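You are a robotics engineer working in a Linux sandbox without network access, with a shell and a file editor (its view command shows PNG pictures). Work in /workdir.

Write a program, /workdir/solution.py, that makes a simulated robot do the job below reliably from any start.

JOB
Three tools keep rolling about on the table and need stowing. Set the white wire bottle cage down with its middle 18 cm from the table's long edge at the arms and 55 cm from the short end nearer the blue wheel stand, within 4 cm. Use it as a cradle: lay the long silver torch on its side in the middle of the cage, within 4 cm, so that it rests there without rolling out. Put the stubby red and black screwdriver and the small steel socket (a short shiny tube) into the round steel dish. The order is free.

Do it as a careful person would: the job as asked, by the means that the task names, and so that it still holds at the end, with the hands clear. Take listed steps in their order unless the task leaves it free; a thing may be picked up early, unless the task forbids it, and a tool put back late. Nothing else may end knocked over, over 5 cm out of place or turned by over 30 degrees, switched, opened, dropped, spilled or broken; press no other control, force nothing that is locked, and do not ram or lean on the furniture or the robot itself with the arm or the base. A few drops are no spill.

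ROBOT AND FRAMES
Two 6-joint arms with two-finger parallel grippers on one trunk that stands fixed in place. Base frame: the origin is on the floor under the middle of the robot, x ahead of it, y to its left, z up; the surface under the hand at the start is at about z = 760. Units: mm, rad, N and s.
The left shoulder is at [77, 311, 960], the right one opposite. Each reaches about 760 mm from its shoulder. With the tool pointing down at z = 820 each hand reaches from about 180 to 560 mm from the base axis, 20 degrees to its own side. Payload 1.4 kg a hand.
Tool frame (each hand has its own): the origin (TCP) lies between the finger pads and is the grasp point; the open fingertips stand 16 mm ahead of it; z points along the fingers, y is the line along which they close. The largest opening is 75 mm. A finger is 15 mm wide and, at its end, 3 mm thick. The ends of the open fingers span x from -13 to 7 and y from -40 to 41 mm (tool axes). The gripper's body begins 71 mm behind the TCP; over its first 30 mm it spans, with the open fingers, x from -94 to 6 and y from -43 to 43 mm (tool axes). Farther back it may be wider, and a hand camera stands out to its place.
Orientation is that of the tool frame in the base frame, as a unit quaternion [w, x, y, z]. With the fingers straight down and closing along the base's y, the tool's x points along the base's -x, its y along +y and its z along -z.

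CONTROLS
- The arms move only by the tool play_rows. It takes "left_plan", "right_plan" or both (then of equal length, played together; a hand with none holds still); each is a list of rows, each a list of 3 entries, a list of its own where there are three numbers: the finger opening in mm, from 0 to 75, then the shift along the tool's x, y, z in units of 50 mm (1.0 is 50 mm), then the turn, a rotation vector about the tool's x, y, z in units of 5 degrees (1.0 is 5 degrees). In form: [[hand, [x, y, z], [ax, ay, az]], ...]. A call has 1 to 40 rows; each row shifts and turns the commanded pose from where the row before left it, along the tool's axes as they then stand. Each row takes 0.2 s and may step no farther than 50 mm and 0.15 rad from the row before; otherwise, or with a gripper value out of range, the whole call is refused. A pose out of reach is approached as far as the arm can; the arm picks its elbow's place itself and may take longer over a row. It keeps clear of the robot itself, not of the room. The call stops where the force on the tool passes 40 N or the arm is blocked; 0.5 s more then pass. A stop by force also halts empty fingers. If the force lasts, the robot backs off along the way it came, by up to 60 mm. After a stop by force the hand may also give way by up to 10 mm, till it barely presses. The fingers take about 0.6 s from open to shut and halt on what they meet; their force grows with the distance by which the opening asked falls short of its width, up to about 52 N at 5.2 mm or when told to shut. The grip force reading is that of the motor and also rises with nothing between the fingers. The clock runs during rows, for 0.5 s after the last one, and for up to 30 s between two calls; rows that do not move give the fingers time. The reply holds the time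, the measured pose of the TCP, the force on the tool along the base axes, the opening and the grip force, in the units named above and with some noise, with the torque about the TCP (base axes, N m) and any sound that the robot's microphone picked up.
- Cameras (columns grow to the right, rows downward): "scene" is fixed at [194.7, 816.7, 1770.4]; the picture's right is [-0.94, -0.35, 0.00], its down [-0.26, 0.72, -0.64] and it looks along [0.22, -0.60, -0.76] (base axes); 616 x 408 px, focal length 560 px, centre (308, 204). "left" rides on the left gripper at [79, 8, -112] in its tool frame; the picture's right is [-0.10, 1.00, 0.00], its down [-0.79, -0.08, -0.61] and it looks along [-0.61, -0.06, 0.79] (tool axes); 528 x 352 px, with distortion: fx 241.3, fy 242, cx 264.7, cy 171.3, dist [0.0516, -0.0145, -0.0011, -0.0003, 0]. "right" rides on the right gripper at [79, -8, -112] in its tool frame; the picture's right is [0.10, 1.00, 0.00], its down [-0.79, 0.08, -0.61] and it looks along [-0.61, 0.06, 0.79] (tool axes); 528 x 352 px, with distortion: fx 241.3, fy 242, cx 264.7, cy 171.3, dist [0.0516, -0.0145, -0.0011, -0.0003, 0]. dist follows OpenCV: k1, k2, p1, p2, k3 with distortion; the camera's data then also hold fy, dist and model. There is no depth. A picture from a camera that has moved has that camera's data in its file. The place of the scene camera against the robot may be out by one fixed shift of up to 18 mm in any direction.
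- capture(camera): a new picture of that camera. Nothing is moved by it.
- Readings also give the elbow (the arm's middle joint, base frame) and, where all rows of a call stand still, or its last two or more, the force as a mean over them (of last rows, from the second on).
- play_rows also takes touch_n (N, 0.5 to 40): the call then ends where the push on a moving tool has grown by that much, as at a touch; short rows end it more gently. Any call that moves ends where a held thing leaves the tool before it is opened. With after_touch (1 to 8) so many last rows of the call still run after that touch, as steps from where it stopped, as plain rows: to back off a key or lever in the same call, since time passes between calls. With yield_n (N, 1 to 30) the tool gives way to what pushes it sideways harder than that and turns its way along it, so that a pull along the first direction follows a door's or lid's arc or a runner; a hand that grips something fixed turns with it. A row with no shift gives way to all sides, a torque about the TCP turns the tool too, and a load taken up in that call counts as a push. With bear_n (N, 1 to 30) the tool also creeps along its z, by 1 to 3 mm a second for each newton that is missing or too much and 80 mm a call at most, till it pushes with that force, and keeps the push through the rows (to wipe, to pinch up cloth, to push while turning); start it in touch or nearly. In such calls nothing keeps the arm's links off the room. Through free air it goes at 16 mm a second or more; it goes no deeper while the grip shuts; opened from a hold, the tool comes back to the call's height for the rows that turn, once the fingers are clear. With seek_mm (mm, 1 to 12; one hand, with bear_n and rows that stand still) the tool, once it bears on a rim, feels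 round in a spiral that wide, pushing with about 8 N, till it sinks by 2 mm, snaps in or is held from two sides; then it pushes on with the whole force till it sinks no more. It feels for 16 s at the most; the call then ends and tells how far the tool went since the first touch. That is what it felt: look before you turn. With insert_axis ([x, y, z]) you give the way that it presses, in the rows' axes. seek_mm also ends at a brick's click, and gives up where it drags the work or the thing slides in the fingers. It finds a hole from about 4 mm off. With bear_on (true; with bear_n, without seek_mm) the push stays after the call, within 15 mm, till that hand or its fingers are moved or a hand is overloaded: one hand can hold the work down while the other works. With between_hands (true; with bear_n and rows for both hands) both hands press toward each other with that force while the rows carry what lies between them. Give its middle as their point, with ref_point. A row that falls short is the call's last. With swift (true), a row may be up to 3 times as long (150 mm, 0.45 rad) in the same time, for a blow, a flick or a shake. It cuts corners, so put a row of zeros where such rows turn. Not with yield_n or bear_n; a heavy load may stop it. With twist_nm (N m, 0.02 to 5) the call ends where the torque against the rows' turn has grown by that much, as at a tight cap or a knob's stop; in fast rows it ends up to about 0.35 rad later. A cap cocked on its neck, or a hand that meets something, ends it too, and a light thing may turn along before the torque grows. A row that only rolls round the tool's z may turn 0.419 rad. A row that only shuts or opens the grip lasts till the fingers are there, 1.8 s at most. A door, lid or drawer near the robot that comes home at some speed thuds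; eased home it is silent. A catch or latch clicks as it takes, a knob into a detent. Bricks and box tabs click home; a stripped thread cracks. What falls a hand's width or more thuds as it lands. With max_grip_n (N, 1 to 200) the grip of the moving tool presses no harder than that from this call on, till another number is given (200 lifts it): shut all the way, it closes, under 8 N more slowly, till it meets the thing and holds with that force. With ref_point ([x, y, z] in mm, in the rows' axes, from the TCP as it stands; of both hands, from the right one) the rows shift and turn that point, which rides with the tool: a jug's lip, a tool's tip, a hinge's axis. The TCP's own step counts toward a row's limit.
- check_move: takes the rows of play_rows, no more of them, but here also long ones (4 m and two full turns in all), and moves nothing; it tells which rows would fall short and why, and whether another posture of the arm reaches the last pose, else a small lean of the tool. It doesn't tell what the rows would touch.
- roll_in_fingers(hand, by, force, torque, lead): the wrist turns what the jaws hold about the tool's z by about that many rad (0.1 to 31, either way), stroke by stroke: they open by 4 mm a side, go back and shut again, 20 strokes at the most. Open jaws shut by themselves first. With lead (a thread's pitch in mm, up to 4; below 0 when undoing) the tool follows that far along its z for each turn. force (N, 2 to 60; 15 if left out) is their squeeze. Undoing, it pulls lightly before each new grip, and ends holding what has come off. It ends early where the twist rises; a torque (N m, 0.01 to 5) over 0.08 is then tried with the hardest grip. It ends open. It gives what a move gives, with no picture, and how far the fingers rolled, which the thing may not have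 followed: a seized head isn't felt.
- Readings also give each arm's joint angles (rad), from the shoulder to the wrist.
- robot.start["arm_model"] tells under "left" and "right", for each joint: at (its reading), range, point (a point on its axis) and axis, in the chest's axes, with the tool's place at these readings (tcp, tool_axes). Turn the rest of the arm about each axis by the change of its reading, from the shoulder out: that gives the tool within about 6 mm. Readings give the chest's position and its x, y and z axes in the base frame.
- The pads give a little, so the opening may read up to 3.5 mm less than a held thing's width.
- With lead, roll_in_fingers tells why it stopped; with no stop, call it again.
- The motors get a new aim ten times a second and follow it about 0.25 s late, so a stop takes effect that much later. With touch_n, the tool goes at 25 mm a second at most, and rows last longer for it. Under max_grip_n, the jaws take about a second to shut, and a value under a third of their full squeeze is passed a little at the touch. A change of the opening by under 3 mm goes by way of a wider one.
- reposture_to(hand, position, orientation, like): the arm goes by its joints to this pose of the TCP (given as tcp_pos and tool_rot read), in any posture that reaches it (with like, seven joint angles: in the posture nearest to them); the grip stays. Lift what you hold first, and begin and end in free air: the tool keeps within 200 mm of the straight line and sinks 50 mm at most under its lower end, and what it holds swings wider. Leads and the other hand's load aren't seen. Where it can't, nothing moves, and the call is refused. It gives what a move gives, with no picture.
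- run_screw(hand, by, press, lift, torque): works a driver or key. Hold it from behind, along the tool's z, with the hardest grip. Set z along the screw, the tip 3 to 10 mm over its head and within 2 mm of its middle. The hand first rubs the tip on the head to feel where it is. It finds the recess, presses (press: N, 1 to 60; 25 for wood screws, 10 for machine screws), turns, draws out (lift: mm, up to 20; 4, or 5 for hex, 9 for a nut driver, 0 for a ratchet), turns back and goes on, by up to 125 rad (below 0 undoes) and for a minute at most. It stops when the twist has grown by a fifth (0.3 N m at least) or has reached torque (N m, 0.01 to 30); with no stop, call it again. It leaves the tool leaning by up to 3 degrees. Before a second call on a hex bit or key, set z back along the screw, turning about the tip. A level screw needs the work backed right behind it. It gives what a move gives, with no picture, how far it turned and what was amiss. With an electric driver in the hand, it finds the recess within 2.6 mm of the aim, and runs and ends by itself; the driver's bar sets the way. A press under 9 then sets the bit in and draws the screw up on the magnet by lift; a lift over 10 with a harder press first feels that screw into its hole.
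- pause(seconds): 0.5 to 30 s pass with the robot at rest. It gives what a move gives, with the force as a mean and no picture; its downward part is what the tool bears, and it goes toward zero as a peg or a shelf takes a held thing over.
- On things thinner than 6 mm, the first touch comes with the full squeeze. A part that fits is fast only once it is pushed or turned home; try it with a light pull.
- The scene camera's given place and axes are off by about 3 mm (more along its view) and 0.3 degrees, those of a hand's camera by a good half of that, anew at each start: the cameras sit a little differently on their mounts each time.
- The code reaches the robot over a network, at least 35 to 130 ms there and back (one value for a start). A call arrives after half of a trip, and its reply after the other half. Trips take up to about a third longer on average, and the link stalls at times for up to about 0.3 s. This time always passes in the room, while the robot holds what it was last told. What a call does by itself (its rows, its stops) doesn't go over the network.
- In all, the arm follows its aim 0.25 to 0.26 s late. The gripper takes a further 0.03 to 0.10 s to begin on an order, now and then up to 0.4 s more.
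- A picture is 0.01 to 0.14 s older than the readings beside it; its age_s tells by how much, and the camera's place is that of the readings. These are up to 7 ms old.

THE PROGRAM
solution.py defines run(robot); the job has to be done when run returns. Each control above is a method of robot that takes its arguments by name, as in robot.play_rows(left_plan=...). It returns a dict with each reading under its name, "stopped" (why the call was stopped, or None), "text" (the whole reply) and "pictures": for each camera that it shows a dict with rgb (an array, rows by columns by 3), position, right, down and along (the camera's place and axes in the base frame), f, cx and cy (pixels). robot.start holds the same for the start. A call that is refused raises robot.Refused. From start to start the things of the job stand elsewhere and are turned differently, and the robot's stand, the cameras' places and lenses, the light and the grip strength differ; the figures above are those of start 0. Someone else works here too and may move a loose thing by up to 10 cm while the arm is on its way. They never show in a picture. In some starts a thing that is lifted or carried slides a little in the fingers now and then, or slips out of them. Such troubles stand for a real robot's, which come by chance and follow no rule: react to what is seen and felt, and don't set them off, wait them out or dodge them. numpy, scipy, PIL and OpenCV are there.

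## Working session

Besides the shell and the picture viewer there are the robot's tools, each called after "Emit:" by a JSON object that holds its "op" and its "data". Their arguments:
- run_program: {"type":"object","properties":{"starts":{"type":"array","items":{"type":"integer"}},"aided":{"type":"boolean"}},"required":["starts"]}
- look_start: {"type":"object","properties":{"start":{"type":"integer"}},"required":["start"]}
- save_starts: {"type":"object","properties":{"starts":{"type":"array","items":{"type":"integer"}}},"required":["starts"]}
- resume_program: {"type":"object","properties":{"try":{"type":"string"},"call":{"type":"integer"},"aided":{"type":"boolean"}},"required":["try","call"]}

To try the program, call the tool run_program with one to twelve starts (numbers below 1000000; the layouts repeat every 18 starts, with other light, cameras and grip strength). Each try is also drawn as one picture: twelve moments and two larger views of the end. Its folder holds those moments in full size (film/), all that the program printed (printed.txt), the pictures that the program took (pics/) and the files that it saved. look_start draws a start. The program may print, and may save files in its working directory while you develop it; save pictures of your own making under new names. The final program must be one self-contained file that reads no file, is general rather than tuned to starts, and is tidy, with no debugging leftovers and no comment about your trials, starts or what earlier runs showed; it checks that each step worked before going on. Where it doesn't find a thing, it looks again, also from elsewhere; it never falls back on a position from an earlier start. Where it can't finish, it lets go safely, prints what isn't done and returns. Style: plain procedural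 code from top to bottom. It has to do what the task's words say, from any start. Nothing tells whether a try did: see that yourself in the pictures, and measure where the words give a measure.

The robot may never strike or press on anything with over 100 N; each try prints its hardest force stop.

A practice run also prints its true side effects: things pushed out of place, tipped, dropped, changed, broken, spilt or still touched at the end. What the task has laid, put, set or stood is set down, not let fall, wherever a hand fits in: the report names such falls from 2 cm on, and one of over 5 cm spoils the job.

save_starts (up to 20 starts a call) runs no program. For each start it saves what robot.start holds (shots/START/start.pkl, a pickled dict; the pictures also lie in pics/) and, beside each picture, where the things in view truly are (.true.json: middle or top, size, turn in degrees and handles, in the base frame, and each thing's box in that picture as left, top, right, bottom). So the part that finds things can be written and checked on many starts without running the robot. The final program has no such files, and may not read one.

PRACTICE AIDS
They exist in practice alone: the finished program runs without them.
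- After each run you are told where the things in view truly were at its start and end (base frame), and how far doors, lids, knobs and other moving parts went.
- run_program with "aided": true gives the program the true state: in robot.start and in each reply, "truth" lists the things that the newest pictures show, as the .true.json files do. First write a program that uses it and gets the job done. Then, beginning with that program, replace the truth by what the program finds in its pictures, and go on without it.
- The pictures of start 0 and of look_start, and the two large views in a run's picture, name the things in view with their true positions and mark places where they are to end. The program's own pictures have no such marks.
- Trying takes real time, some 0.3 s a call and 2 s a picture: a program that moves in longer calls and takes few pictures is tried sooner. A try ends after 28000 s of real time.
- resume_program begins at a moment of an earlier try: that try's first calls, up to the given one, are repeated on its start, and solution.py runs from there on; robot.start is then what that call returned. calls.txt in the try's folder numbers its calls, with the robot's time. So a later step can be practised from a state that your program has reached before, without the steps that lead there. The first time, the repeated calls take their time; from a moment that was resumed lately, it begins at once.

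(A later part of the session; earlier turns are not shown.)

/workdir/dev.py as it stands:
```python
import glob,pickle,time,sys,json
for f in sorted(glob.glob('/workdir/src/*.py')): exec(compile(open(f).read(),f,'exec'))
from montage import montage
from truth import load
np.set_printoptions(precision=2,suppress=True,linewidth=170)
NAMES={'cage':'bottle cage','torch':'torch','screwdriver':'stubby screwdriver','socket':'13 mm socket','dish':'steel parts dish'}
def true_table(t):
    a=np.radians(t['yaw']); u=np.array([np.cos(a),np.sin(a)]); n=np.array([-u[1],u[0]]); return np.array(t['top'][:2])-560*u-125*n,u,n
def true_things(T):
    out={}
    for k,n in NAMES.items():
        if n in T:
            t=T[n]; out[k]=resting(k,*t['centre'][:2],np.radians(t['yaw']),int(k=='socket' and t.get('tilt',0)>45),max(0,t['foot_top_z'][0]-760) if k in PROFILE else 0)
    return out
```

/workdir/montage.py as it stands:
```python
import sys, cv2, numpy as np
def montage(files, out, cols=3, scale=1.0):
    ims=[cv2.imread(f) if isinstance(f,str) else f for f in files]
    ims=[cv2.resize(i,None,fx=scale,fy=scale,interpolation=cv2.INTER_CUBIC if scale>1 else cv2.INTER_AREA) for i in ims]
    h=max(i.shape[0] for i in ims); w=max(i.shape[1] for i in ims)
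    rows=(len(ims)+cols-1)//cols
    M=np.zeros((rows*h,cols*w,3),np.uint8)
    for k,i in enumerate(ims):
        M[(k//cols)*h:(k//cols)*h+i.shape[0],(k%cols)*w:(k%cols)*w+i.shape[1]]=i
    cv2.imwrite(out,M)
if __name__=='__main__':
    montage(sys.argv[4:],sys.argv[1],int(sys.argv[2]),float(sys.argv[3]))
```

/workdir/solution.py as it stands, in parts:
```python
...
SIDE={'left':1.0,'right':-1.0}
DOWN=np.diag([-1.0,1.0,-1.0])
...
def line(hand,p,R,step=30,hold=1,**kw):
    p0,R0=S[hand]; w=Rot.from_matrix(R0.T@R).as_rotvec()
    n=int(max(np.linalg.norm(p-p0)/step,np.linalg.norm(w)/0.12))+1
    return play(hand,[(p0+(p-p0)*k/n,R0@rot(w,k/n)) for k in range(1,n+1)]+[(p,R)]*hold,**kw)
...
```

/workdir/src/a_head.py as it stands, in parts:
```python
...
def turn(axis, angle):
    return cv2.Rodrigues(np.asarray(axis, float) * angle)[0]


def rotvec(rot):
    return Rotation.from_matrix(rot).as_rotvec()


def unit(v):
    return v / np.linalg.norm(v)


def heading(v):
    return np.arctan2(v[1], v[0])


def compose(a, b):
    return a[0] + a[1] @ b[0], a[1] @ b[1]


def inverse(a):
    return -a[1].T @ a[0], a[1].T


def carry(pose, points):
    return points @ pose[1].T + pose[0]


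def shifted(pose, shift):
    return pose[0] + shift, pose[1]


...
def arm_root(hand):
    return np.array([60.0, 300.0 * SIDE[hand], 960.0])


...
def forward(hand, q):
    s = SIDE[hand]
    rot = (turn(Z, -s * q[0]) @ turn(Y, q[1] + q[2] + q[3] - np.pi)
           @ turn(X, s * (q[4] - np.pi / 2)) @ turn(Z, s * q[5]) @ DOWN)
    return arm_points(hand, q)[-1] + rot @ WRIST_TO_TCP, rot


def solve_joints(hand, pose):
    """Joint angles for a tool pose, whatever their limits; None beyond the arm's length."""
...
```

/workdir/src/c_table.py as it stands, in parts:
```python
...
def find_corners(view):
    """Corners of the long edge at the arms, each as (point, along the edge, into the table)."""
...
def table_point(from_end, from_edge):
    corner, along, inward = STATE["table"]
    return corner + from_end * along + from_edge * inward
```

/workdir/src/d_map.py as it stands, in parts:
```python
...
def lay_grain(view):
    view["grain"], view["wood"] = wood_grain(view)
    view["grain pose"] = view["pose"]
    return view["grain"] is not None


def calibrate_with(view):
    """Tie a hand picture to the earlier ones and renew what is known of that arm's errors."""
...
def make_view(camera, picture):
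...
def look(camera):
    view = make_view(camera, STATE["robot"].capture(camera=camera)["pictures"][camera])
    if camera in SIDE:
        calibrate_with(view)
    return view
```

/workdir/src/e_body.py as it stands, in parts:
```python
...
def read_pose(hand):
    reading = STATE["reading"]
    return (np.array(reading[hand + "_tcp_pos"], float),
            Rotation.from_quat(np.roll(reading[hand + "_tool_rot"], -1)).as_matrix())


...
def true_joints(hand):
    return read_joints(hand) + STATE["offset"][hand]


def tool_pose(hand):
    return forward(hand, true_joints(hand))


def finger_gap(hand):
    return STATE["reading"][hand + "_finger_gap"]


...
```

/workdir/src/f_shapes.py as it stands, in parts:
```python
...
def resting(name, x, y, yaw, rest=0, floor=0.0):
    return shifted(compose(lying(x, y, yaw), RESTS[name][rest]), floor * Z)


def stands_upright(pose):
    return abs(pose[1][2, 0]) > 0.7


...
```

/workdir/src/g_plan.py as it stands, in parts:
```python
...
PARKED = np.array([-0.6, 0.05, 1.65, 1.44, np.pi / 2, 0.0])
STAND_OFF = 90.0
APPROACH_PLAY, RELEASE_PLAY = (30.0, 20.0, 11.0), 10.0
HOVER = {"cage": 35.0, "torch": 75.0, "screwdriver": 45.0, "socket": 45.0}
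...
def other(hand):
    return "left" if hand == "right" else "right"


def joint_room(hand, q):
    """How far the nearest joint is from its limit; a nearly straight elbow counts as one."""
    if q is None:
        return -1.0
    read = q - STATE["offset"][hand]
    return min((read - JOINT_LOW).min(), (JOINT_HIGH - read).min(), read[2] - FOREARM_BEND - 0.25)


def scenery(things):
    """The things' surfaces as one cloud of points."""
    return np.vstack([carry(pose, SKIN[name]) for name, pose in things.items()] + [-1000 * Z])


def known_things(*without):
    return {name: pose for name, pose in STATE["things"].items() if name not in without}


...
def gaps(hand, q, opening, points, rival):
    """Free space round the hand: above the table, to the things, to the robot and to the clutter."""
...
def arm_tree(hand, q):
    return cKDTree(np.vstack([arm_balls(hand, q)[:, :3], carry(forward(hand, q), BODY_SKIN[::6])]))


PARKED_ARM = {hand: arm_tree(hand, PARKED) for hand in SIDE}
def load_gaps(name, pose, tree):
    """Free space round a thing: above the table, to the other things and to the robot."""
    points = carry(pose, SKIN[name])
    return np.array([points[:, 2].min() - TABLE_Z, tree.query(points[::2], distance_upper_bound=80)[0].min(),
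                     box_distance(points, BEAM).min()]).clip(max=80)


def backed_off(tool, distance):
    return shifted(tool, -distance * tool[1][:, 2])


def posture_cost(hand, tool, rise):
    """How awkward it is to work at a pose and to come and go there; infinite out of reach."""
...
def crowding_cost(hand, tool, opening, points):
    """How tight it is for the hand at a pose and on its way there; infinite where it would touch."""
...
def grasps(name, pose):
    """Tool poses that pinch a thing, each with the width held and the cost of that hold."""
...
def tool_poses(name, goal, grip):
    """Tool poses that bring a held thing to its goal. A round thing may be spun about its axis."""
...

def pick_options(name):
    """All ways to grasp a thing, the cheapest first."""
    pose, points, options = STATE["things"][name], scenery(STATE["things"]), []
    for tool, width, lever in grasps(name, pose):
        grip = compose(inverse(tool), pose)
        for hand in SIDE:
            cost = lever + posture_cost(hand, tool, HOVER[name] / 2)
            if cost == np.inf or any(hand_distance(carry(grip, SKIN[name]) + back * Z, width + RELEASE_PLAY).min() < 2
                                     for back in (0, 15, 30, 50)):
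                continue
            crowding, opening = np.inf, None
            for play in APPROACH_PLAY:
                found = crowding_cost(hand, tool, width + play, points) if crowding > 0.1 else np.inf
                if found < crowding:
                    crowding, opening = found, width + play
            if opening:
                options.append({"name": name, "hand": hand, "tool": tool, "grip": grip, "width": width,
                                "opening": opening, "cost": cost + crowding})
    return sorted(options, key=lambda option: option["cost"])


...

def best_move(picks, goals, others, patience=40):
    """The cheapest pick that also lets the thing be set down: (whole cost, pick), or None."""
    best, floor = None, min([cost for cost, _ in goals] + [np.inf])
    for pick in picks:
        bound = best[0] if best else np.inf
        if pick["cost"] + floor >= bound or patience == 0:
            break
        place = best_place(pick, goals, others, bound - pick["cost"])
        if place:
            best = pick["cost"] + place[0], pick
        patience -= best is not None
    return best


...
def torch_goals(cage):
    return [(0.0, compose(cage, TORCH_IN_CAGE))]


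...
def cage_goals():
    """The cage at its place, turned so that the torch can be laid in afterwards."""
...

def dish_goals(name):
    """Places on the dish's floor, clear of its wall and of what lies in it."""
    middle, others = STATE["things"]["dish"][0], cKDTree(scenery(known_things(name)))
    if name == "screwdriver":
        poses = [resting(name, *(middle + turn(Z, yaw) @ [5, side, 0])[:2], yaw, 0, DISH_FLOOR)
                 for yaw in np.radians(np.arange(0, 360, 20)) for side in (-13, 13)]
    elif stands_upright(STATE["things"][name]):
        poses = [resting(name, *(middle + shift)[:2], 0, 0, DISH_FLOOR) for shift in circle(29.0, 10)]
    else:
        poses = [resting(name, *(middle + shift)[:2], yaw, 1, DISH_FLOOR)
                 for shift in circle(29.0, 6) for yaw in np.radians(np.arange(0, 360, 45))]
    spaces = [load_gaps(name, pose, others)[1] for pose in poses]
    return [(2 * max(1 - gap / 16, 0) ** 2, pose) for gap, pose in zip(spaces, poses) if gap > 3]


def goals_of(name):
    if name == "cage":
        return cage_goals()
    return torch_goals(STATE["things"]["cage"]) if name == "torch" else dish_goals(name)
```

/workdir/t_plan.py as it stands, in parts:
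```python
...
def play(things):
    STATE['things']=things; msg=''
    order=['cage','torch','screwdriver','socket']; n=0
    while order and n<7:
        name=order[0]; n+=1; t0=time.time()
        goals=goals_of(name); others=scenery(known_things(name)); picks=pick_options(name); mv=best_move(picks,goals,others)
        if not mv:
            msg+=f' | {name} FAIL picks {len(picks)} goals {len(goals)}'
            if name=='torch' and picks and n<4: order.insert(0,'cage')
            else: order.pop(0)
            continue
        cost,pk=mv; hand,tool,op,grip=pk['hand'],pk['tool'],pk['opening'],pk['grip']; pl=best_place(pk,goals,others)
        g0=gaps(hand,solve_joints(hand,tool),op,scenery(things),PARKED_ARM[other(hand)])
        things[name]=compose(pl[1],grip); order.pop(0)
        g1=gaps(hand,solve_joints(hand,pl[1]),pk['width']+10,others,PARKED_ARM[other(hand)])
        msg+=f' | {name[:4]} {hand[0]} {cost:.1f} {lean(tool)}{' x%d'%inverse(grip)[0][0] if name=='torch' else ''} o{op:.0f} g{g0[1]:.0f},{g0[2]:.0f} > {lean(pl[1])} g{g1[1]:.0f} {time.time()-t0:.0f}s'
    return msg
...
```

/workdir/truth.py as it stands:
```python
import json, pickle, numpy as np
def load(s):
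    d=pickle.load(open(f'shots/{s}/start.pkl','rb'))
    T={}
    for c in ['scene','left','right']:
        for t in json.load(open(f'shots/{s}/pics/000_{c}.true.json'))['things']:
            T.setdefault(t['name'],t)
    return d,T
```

```bash
cd /workdir && python - <<'E'
s=open('src/g_plan.py').read()
s=s.replace('APPROACH_PLAY, RELEASE_PLAY = (30.0, 20.0, 11.0), 10.0','FINGER_PLAY = (30.0, 19.0, 10.0)')
a=s.index('def pick_options'); b=s.index('def best_move')
s=s[:a]+'''def best_opening(hand, tool, width, points):
    """The cost of coming or going with the fingers opened as suits the place best, and that opening."""
    best = np.inf, width + FINGER_PLAY[-1]
    for play in FINGER_PLAY:
        if best[0] > 0.1:
            best = min(best, (crowding_cost(hand, tool, width + play, points), width + play))
    return best


def pick_options(name):
    """All ways to grasp a thing, the cheapest first."""
    pose, points, options = STATE["things"][name], scenery(STATE["things"]), []
    for tool, width, lever in grasps(name, pose):
        for hand in SIDE:
            cost = lever + posture_cost(hand, tool, HOVER[name] / 2)
            crowding, opening = best_opening(hand, tool, width, points) if cost < np.inf else (np.inf, None)
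            if crowding < np.inf:
                options.append({"name": name, "hand": hand, "tool": tool, "grip": compose(inverse(tool), pose),
                                "width": width, "opening": opening, "cost": cost + crowding})
    return sorted(options, key=lambda option: option["cost"])


def best_place(pick, goals, others, bound=np.inf):
    """The cheapest way under the bound to set a grasped thing down at one of the goals, which are
    pairs of cost and pose: (cost, tool pose, opening), or None."""
    name, hand = pick["name"], pick["hand"]
    options = [(cost + posture_cost(hand, tool, HOVER[name]), tool)
               for cost, goal in goals if cost < bound for tool in tool_poses(name, goal, pick["grip"])]
    best = None
    for cost, tool in sorted(options, key=lambda option: option[0]):
        if cost >= bound:
            break
        points = np.vstack([others, carry(compose(tool, pick["grip"]), SKIN[name])])
        crowding, opening = best_opening(hand, tool, pick["width"], points)
        if cost + crowding < bound:
            bound, best = cost + crowding, (cost + crowding, tool, opening)
    return best


'''+s[b:]
open('src/g_plan.py','w').write(s)
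s=open('t_plan.py').read()
s=s.replace("pk['width']+10,others","pl[2],others")
open('t_plan.py','w').write(s)
E
cat > src/h_move.py <<'E'


# ---------------------------------------------------------------- moving

class Mishap(Exception):
    """A step has not gone as planned."""


def send(hand, poses, **options):
    """Play rows through poses that are given as the arm reads them; tells why it stopped, if it did."""
    poses = [read_pose(hand)] + poses
    steps = [compose(inverse(a), b) for a, b in zip(poses, poses[1:])]
    rows = [[float(STATE["opening"][hand]), (shift / 50).tolist(), (np.degrees(rotvec(rot)) / 5).tolist()]
            for shift, rot in steps]
    for first in range(0, len(rows), 40):
        try:
            STATE["reading"] = STATE["robot"].play_rows(**{hand + "_plan": rows[first:first + 40]}, **options)
        except STATE["robot"].Refused as refusal:
            raise Mishap(f"a move was refused: {refusal}")
        if STATE["reading"]["stopped"]:
            return STATE["reading"]["stopped"]
    return None


def pose_gap(a, b):
    return np.linalg.norm(a[0] - b[0]), np.linalg.norm(rotvec(a[1].T @ b[1]))


def between(a, b, share):
    return a[0] + share * (b[0] - a[0]), a[1] @ turn(rotvec(a[1].T @ b[1]), share)


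def as_read(hand, tool):
    """What the arm reads when its tool truly has this pose."""
    q = solve_joints(hand, tool)
    if q is None:
        raise Mishap("a pose is out of reach")
    return forward(hand, q - STATE["offset"][hand])


def glide(hand, tool, step=20.0, **options):
    """Move the tool in a straight line."""
    start, end = read_pose(hand), as_read(hand, tool)
    shift, angle = pose_gap(start, end)
    count = int(max(shift / step, angle / 0.08)) + 1
    return send(hand, [between(start, end, k / count) for k in range(1, count + 1)], **options)


def settle(hand, tool):
    """Take up what friction leaves of the way to a pose."""
    for _ in range(3):
        shift, angle = pose_gap(tool_pose(hand), tool)
        if (shift < 1.0 and angle < 0.01) or glide(hand, tool):
            break


def set_fingers(hand, opening):
    if opening != STATE["opening"][hand]:
        STATE["opening"][hand] = opening
        send(hand, [read_pose(hand)] * 2)


def joint_path(hand, start, end, bow, step):
    """Joint angles from start to end, bowed out in the middle and eased at both ends."""
    count = 2
    while True:
        time = np.arange(count + 1) / count
        share = time - 0.5 * np.sin(2 * np.pi * time) / (2 * np.pi)
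        path = start + np.outer(share, end - start) + np.outer(np.sin(np.pi * time), bow)
        poses = [forward(hand, q) for q in path]
        shift, angle = np.max([pose_gap(a, b) for a, b in zip(poses, poses[1:])], axis=0)
        excess = max(shift / step, angle / (step * 0.0034))
        if excess <= 1:
            return path
        count = int(count * excess) + 1


def route(hand, end, load):
    """A path to the joint angles that keeps clear of everything, or that comes no nearer than its ends."""
    start, rival = true_joints(hand), arm_tree(other(hand), true_joints(other(hand)))
    points = scenery(known_things(load and load["name"]))
    tree, opening = cKDTree(points), max(finger_gap(hand), STATE["opening"][hand])

    def room(q):
        found = np.r_[gaps(hand, q, opening, points, rival), 100 * joint_room(hand, q)]
        return np.r_[found, load_gaps(load["name"], compose(forward(hand, q), load["grip"]), tree)] if load else found

    wanted = [20, 14, 15, 20, 3, 22, 14, 12] if load else [80, 25, 20, 30, 3]
    needed = np.minimum(wanted, np.minimum(room(start), room(end)) - 2)
    chance = np.random.default_rng(0)
    lifts = [np.array([0, -a, b * a, (1 - b) * a, 0, 0]) for a in (0, 0.05, 0.1, 0.16, 0.24, 0.35) for b in (0, 0.6, -0.6)]
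    bows = lifts[2:] + [lifts[k % len(lifts)] + chance.normal(0, 0.05 + k / 400, 6) for k in range(200)]
    for bow in bows:
        path = joint_path(hand, start, end, bow, 26.0 if load else 40.0)
        if all((room(q) >= needed).all() for q in path[1:-1]):
            return path[1:]
    raise Mishap("no clear way")


def travel(hand, end, load=None):
    """Go through free air to the given joint angles."""
    if end is None:
        raise Mishap("a pose is out of reach")
    if not load:
        STATE["opening"][hand] = 75.0
    stop = send(hand, [forward(hand, q - STATE["offset"][hand]) for q in route(hand, end, load)])
    if stop:
        raise Mishap(f"stopped on the way: {stop}")


def park(hand):
    if np.abs(true_joints(hand) - PARKED).max() > 0.2:
        travel(hand, PARKED)


def feel_way(hand, tool):
    """Go slowly to a pose, stopping at a touch; tells how far short of it the tool is left."""
    for limit in (15.0, 28.0):
        if not glide(hand, tool, 10.0, touch_n=limit):
            return 0.0
    return pose_gap(tool_pose(hand), tool)[0]


def vantage(point, distance, shun=(), hands=tuple(SIDE)):
    """The hand and the joint angles for a look at a point, from another side than the shunned places."""
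    points, options = scenery(STATE["things"]), []
    for hand in hands:
        mount, now = STATE["mount"][hand], true_joints(hand)
        sight = mount[1] @ unit(np.array([0, -0.35, 1.0]))
        radial = heading(point - arm_root(hand))
        for swing in np.radians(np.arange(-100, 101, 20)):
            for lean in np.radians(np.arange(-40, 31, 10)):
                rot = turn(Z, radial + swing) @ turn(Y, lean) @ DOWN
                way = rot @ sight
                q = solve_joints(hand, (point - distance * way - rot @ mount[0], rot))
                if joint_room(hand, q) > 0.12:
                    alike = sum(max(way @ unit(point - place) - 0.8, 0) for place in shun)
                    options.append((3 * (1 + way[2]) + 0.2 * np.abs(q - now).max() + 20 * alike, hand, q))
    for _, hand, q in sorted(options, key=lambda option: option[0]):
        if (gaps(hand, q, 75.0, points, PARKED_ARM[other(hand)]) > [85, 25, 20, 30]).all():
            return hand, q
    return None
E
cat > src/k_jobs.py <<'E'


# ---------------------------------------------------------------- the steps of the job

def line_up(name):
    """Bring a hand before a thing, and look and plan anew till the plan fits what is seen."""
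    for _ in range(4):
        goals = goals_of(name)
        move = best_move(pick_options(name), goals, scenery(known_things(name)))
        if not move:
            raise Mishap(f"no way to move the {name}")
        pick, hand = move[1], move[1]["hand"]
        park(other(hand))
        travel(hand, solve_joints(hand, backed_off(pick["tool"], STAND_OFF)))
        if name not in observe(hand):
            raise Mishap(f"the {name} is not where it was")
        tool = compose(STATE["things"][name], inverse(pick["grip"]))
        shift, angle = pose_gap(tool, pick["tool"])
        if shift < 15 and angle < 0.15 and posture_cost(hand, tool, HOVER[name] / 2) < np.inf:
            crowding, opening = best_opening(hand, tool, pick["width"], scenery(STATE["things"]))
            if crowding < pick["cost"] + 1:
                return {**pick, "tool": tool, "opening": opening}, goals
    raise Mishap(f"could not line up with the {name}")


def holding(pick):
    return -5.0 < finger_gap(pick["hand"]) - pick["width"] < 5.0 and finger_gap(pick["hand"]) > 0.8


def take(pick):
    name, hand, tool = pick["name"], pick["hand"], pick["tool"]
    STATE["opening"][hand] = pick["opening"]
    near = backed_off(tool, 50.0)
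    glide(hand, near)
    settle(hand, near)
    if feel_way(hand, tool) > 4:
        raise Mishap(f"a finger met something on the way to the {name}")
    settle(hand, tool)
    set_fingers(hand, pick["width"] + 5)
    set_fingers(hand, 0.0)
    if not holding(pick):
        raise Mishap(f"the fingers did not close on the {name}")
    STATE["load"] = pick
    del STATE["things"][name]
    others = cKDTree(scenery(STATE["things"]))
    for rise in HOVER[name] * np.array([0.5, 0.8, 1.1]):
        if load_gaps(name, compose(shifted(tool, rise * Z), pick["grip"]), others)[1] > 16:
            break
    if glide(hand, shifted(tool, rise * Z), 10.0) or not holding(pick):
        raise Mishap(f"the {name} did not come up with the hand")


def way_in(name, tool, height):
    """The pose from which a thing is lowered; the torch's tail has to pass the cage's toe hook."""
    aside = 10 * STATE["things"]["cage"][1][:, 0] if name == "torch" and "cage" in STATE["things"] else 0
    return shifted(tool, height * Z + aside)


def bring(pick, goals):
    """Carry the held thing over its goal, looking there at the goal and at how the thing is held."""
    name, hand, last = pick["name"], pick["hand"], None
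    for _ in range(4):
        place = best_place(pick, goals, scenery(STATE["things"]))
        if not place:
            raise Mishap(f"no way to set the {name} down at its goal")
        if last and pose_gap(place[1], last)[0] < 25 and pose_gap(place[1], last)[1] < 0.3:
            return place
        last = place[1]
        travel(hand, solve_joints(hand, way_in(name, last, HOVER[name])), pick)
        if not holding(pick):
            raise Mishap(f"the {name} slipped out")
        observe(hand)
        goals = goals_of(name, pick)
    raise Mishap(f"could not line up with the goal of the {name}")


def set_down(pick, tool, opening):
    name, hand = pick["name"], pick["hand"]
    for height in (HOVER[name], 18.0):
        if glide(hand, way_in(name, tool, height), 10.0):
            raise Mishap(f"stopped while lowering the {name}")
        settle(hand, way_in(name, tool, height))
    if feel_way(hand, tool) == 0:
        settle(hand, tool)
    if not holding(pick):
        raise Mishap(f"the {name} slipped out")
    let_go(hand, opening)


def let_go(hand, opening):
    """Open the fingers, draw them back and look at the outcome."""
    pick, tool = STATE["load"], tool_pose(hand)
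    set_fingers(hand, opening)
    if pick:
        STATE["things"][pick["name"]], STATE["load"] = compose(tool, pick["grip"]), None
    glide(hand, backed_off(tool, 45.0), 10.0)
    glide(hand, backed_off(tool, STAND_OFF))
    set_fingers(hand, 75.0)
    observe(hand)


def stow(name):
    pick, goals = line_up(name)
    take(pick)
    set_down(pick, *bring(pick, goals)[1:])


def begin(robot):
    STATE.update(robot=robot, reading=robot.start, views=[], links=[], mount={}, things={}, load=None,
                 bias={hand: np.zeros(9) for hand in SIDE}, offset={hand: np.zeros(6) for hand in SIDE},
                 opening={hand: 75.0 for hand in SIDE})
    scene = make_view("scene", robot.start["pictures"]["scene"])
    STATE["table"] = find_corners(scene)[0]
    lay_grain(scene)
    STATE["views"].append(scene)
    for hand in SIDE:
        calibrate_with(make_view(hand, robot.start["pictures"][hand]))


def survey():
    for hand in SIDE:
        park(hand)
    observe("scene")
    for from_end in (330, 560, 790, 1000):
        hand, q = vantage(np.r_[table_point(from_end, 130), TABLE_Z], 330.0)
        park(other(hand))
        travel(hand, q)
        observe(hand)
    STATE["table"] = find_corners(STATE["views"][0])[0]


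def run(robot):
    begin(robot)
    survey()
    for name in ("cage", "torch", "screwdriver", "socket"):
        stow(name)
    for hand in SIDE:
        park(hand)
    observe("scene")
E
python - <<'E'
s=open('/workdir/src/g_plan.py').read()
s=s.replace('''def dish_goals(name):''','''def dish_goals(name, upright):''').replace('elif stands_upright(STATE["things"][name]):','elif upright:')
s=s[:s.index('def goals_of')]+'''def goals_of(name, pick=None):
    if name == "cage":
        return cage_goals()
    if name == "torch":
        return torch_goals(STATE["things"]["cage"])
    return dish_goals(name, stands_upright(compose(pick["tool"], pick["grip"]) if pick else STATE["things"][name]))
'''
open('/workdir/src/g_plan.py','w').write(s)
E
mkdir -p devsrc && cat > devsrc/log.py <<'E'


import pickle, time, traceback
LOG = []
_look, _send, _run = look, send, run
class _Spy:
    def __init__(self, robot):
        self.robot, self.start, self.Refused = robot, robot.start, robot.Refused
    def capture(self, **kw):
        r = self.robot.capture(**kw)
        STATE["truth"] = r.get("truth")
        LOG.append(("capture", kw["camera"], dict(r), {k: v for k, v in STATE["reading"].items() if k not in ("pictures", "truth")},
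                    STATE["load"] and dict(STATE["load"]), dict(STATE["things"])))
        return r
    def __getattr__(self, name):
        def call(**kw):
            r = getattr(self.robot, name)(**kw)
            LOG.append((name, kw, {k: v for k, v in r.items() if k != "pictures"}))
            if r.get("stopped"): print("  t=%.0f stop:" % r["t"], r["stopped"], {k: v for k, v in kw.items() if "plan" not in k})
            return r
        return call
def run(robot):
    np.set_printoptions(precision=1, suppress=True, linewidth=170)
    LOG.append(("start", dict(robot.start)))
    try:
        _run(_Spy(robot))
    except Exception:
        print(traceback.format_exc()[-900:])
    finally:
        pickle.dump(LOG, open("log.pkl", "wb"))
E
cat > devsrc/stub.py <<'E'


NAMES = {'cage':'bottle cage','torch':'torch','screwdriver':'stubby screwdriver','socket':'13 mm socket','dish':'steel parts dish'}
def observe(camera):
    look(camera)
    T = {t["name"]: t for t in STATE["truth"]}
    seen = []
    for k, n in NAMES.items():
        if n in T:
            t = T[n]
            if STATE["load"] and STATE["load"]["name"] == k:
                print("  held", k, t["centre"], t["yaw"], t["tilt"], t["foot_top_z"], "think", compose(tool_pose(camera), STATE["load"]["grip"])[0], "gap", finger_gap(camera))
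                continue
            yaw = np.radians(t["yaw"]) if k != "socket" else 0.0
            STATE["things"][k] = resting(k, *t["centre"][:2], yaw, 0, max(0, t["foot_top_z"][0] - 760) if k in PROFILE else 0)
            seen.append(k)
    return seen
E
cat > build.sh <<'E'
#!/bin/bash
# build.sh [extra dev files...]
cd /workdir; cat src/*.py "$@" > solution.py; python -c "import ast;ast.parse(open('solution.py').read())"; wc -l solution.py
E
chmod +x build.sh; sed -i 's/^JOINT_PLAY = .*/JOINT_PLAY = np.radians([0.2, 0.25, 0.3, 0.4, 0.4, 0.4])/' src/d_map.py; ./build.sh devsrc/stub.py devsrc/log.py
```

```text
1103 solution.py
```

Emit:
{"op": "run_program", "data": {"starts": [3], "aided": true}}

```text
start 3: the program ran to its end; ended at 138 s after 86 calls; force stops 0; side effects: torch on the floor; bottle cage is still touched; torch was dropped, not set down; picture: runs/009_start3/film.png
truly, at the start (base frame, mm): bottle cage middle [696.0, 94.0, 794.0], turned 40.0 degrees; table front strip top [534.0, 18.0, 760.0], turned -135.0 degrees; torch middle [424.0, 33.0, 782.0], turned 62.0 degrees; stubby screwdriver middle [317.0, -71.0, 776.0], turned -42.0 degrees; parts dish top [453.0, -158.0, 774.0], turned 27.0 degrees; 13 mm socket middle [271.0, -337.0, 774.0], turned -178.0 degrees; steel parts dish middle [453.0, -158.0, 781.0], turned 27.0 degrees; worn brake pad middle [448.0, -367.0, 765.0], turned -145.0 degrees; left pedal middle [537.0, -283.0, 772.0], turned -123.0 degrees; left pedal spindle middle [507.0, -330.0, 772.0], turned to -0.0 degrees (shut 0.0, open 360.0); new brake pad middle [489.0, -409.0, 765.0], turned -136.0 degrees; 16-tooth sprocket middle [368.0, -452.0, 761.0], turned -135.0 degrees;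 right pedal spindle middle [578.0, -387.0, 772.0], turned to -0.0 degrees (shut 0.0, open 360.0); right pedal middle [622.0, -353.0, 772.0], turned -143.0 degrees; worn brake pad middle [533.0, -456.0, 765.0], turned -127.0 degrees; tyre lever middle [679.0, -167.0, 764.0], turned -51.0 degrees
truly, at the end (base frame, mm): bottle cage middle [273.0, 435.0, 1004.0], turned 32.0 degrees; table front strip top [534.0, 18.0, 760.0], turned -135.0 degrees; torch middle [512.0, 632.0, 22.0], turned -160.0 degrees; stubby screwdriver middle [318.0, -153.0, 776.0], turned -31.0 degrees; parts dish top [453.0, -158.0, 774.0], turned 27.0 degrees; 13 mm socket middle [271.0, -337.0, 774.0], turned -178.0 degrees; steel parts dish middle [453.0, -158.0, 781.0], turned 27.0 degrees; left pedal middle [537.0, -283.0, 772.0], turned -123.0 degrees; worn brake pad middle [448.0, -367.0, 765.0], turned -145.0 degrees; left pedal spindle middle [507.0, -330.0, 772.0], turned to -0.0 degrees (shut 0.0, open 360.0); new brake pad middle [489.0, -409.0, 765.0], turned -136.0 degrees; 16-tooth sprocket middle [368.0, -452.0, 761.0], turned -135.0 degrees; tyre lever middle [679.0, -167.0, 764.0], turned -51.0 degrees; tyre lever middle [709.0, -145.0, 764.0], turned -44.0 degrees; right pedal spindle middle [578.0, -387.0, 772.0], turned to -0.0 degrees (shut 0.0, open 360.0); right pedal middle [622.0, -353.0, 772.0], turned -143.0 degrees
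truly, parts that move: left pedal spindle turns from 0 (shut) to 360 (open) degrees: -0 at the start, -0 to -0 on the way, -0 at the end; right pedal spindle turns from 0 (shut) to 360 (open) degrees: -0 at the start, -0 to -0 on the way, -0 at the end; bell lever turns from 0 (shut) to 20 (open) degrees: -0 at the start, -0 to -0 on the way, -0 at the end; derailleur clamp band turns from 0 (shut) to 100 (open) degrees: 0 at the start, 0 to 0 on the way, 0 at the end; lamp key slides from 0 (shut) to 2 (open) mm: -0 at the start, -0 to -0 on the way, -0 at the end
  t=40 stop: stopped in row 4 (left hand): the force on the tool changed by as much as was asked; the commanded pose now lies on the row's line, as far along as the tool got {'touch_n': 15.0}
  held cage [581.0, -5.0, 822.0] 50.0 8 [782.0, 862.0] think [578.4  -2.7 788.4] gap 4.1
  held torch [594.0, 11.0, 872.0] 48.0 25 [840.0, 904.0] think [589.2  13.9 869.8] gap 29.2
Traceback (most recent call last):
  File "solution.py", line 1099, in run
    _run(_Spy(robot))
    ~~~~^^^^^^^^^^^^^
  File "solution.py", line 1053, in run
    stow(name)
    ~~~~^^^^^^
  File "solution.py", line 1021, in stow
    take(pick)
    ~~~~^^^^^^
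  File "solution.py", line 959, in take
    raise Mishap(f"the fingers did not close on the {name}")
<run_path>.Mishap: the fingers did not close on the screwdriver
```

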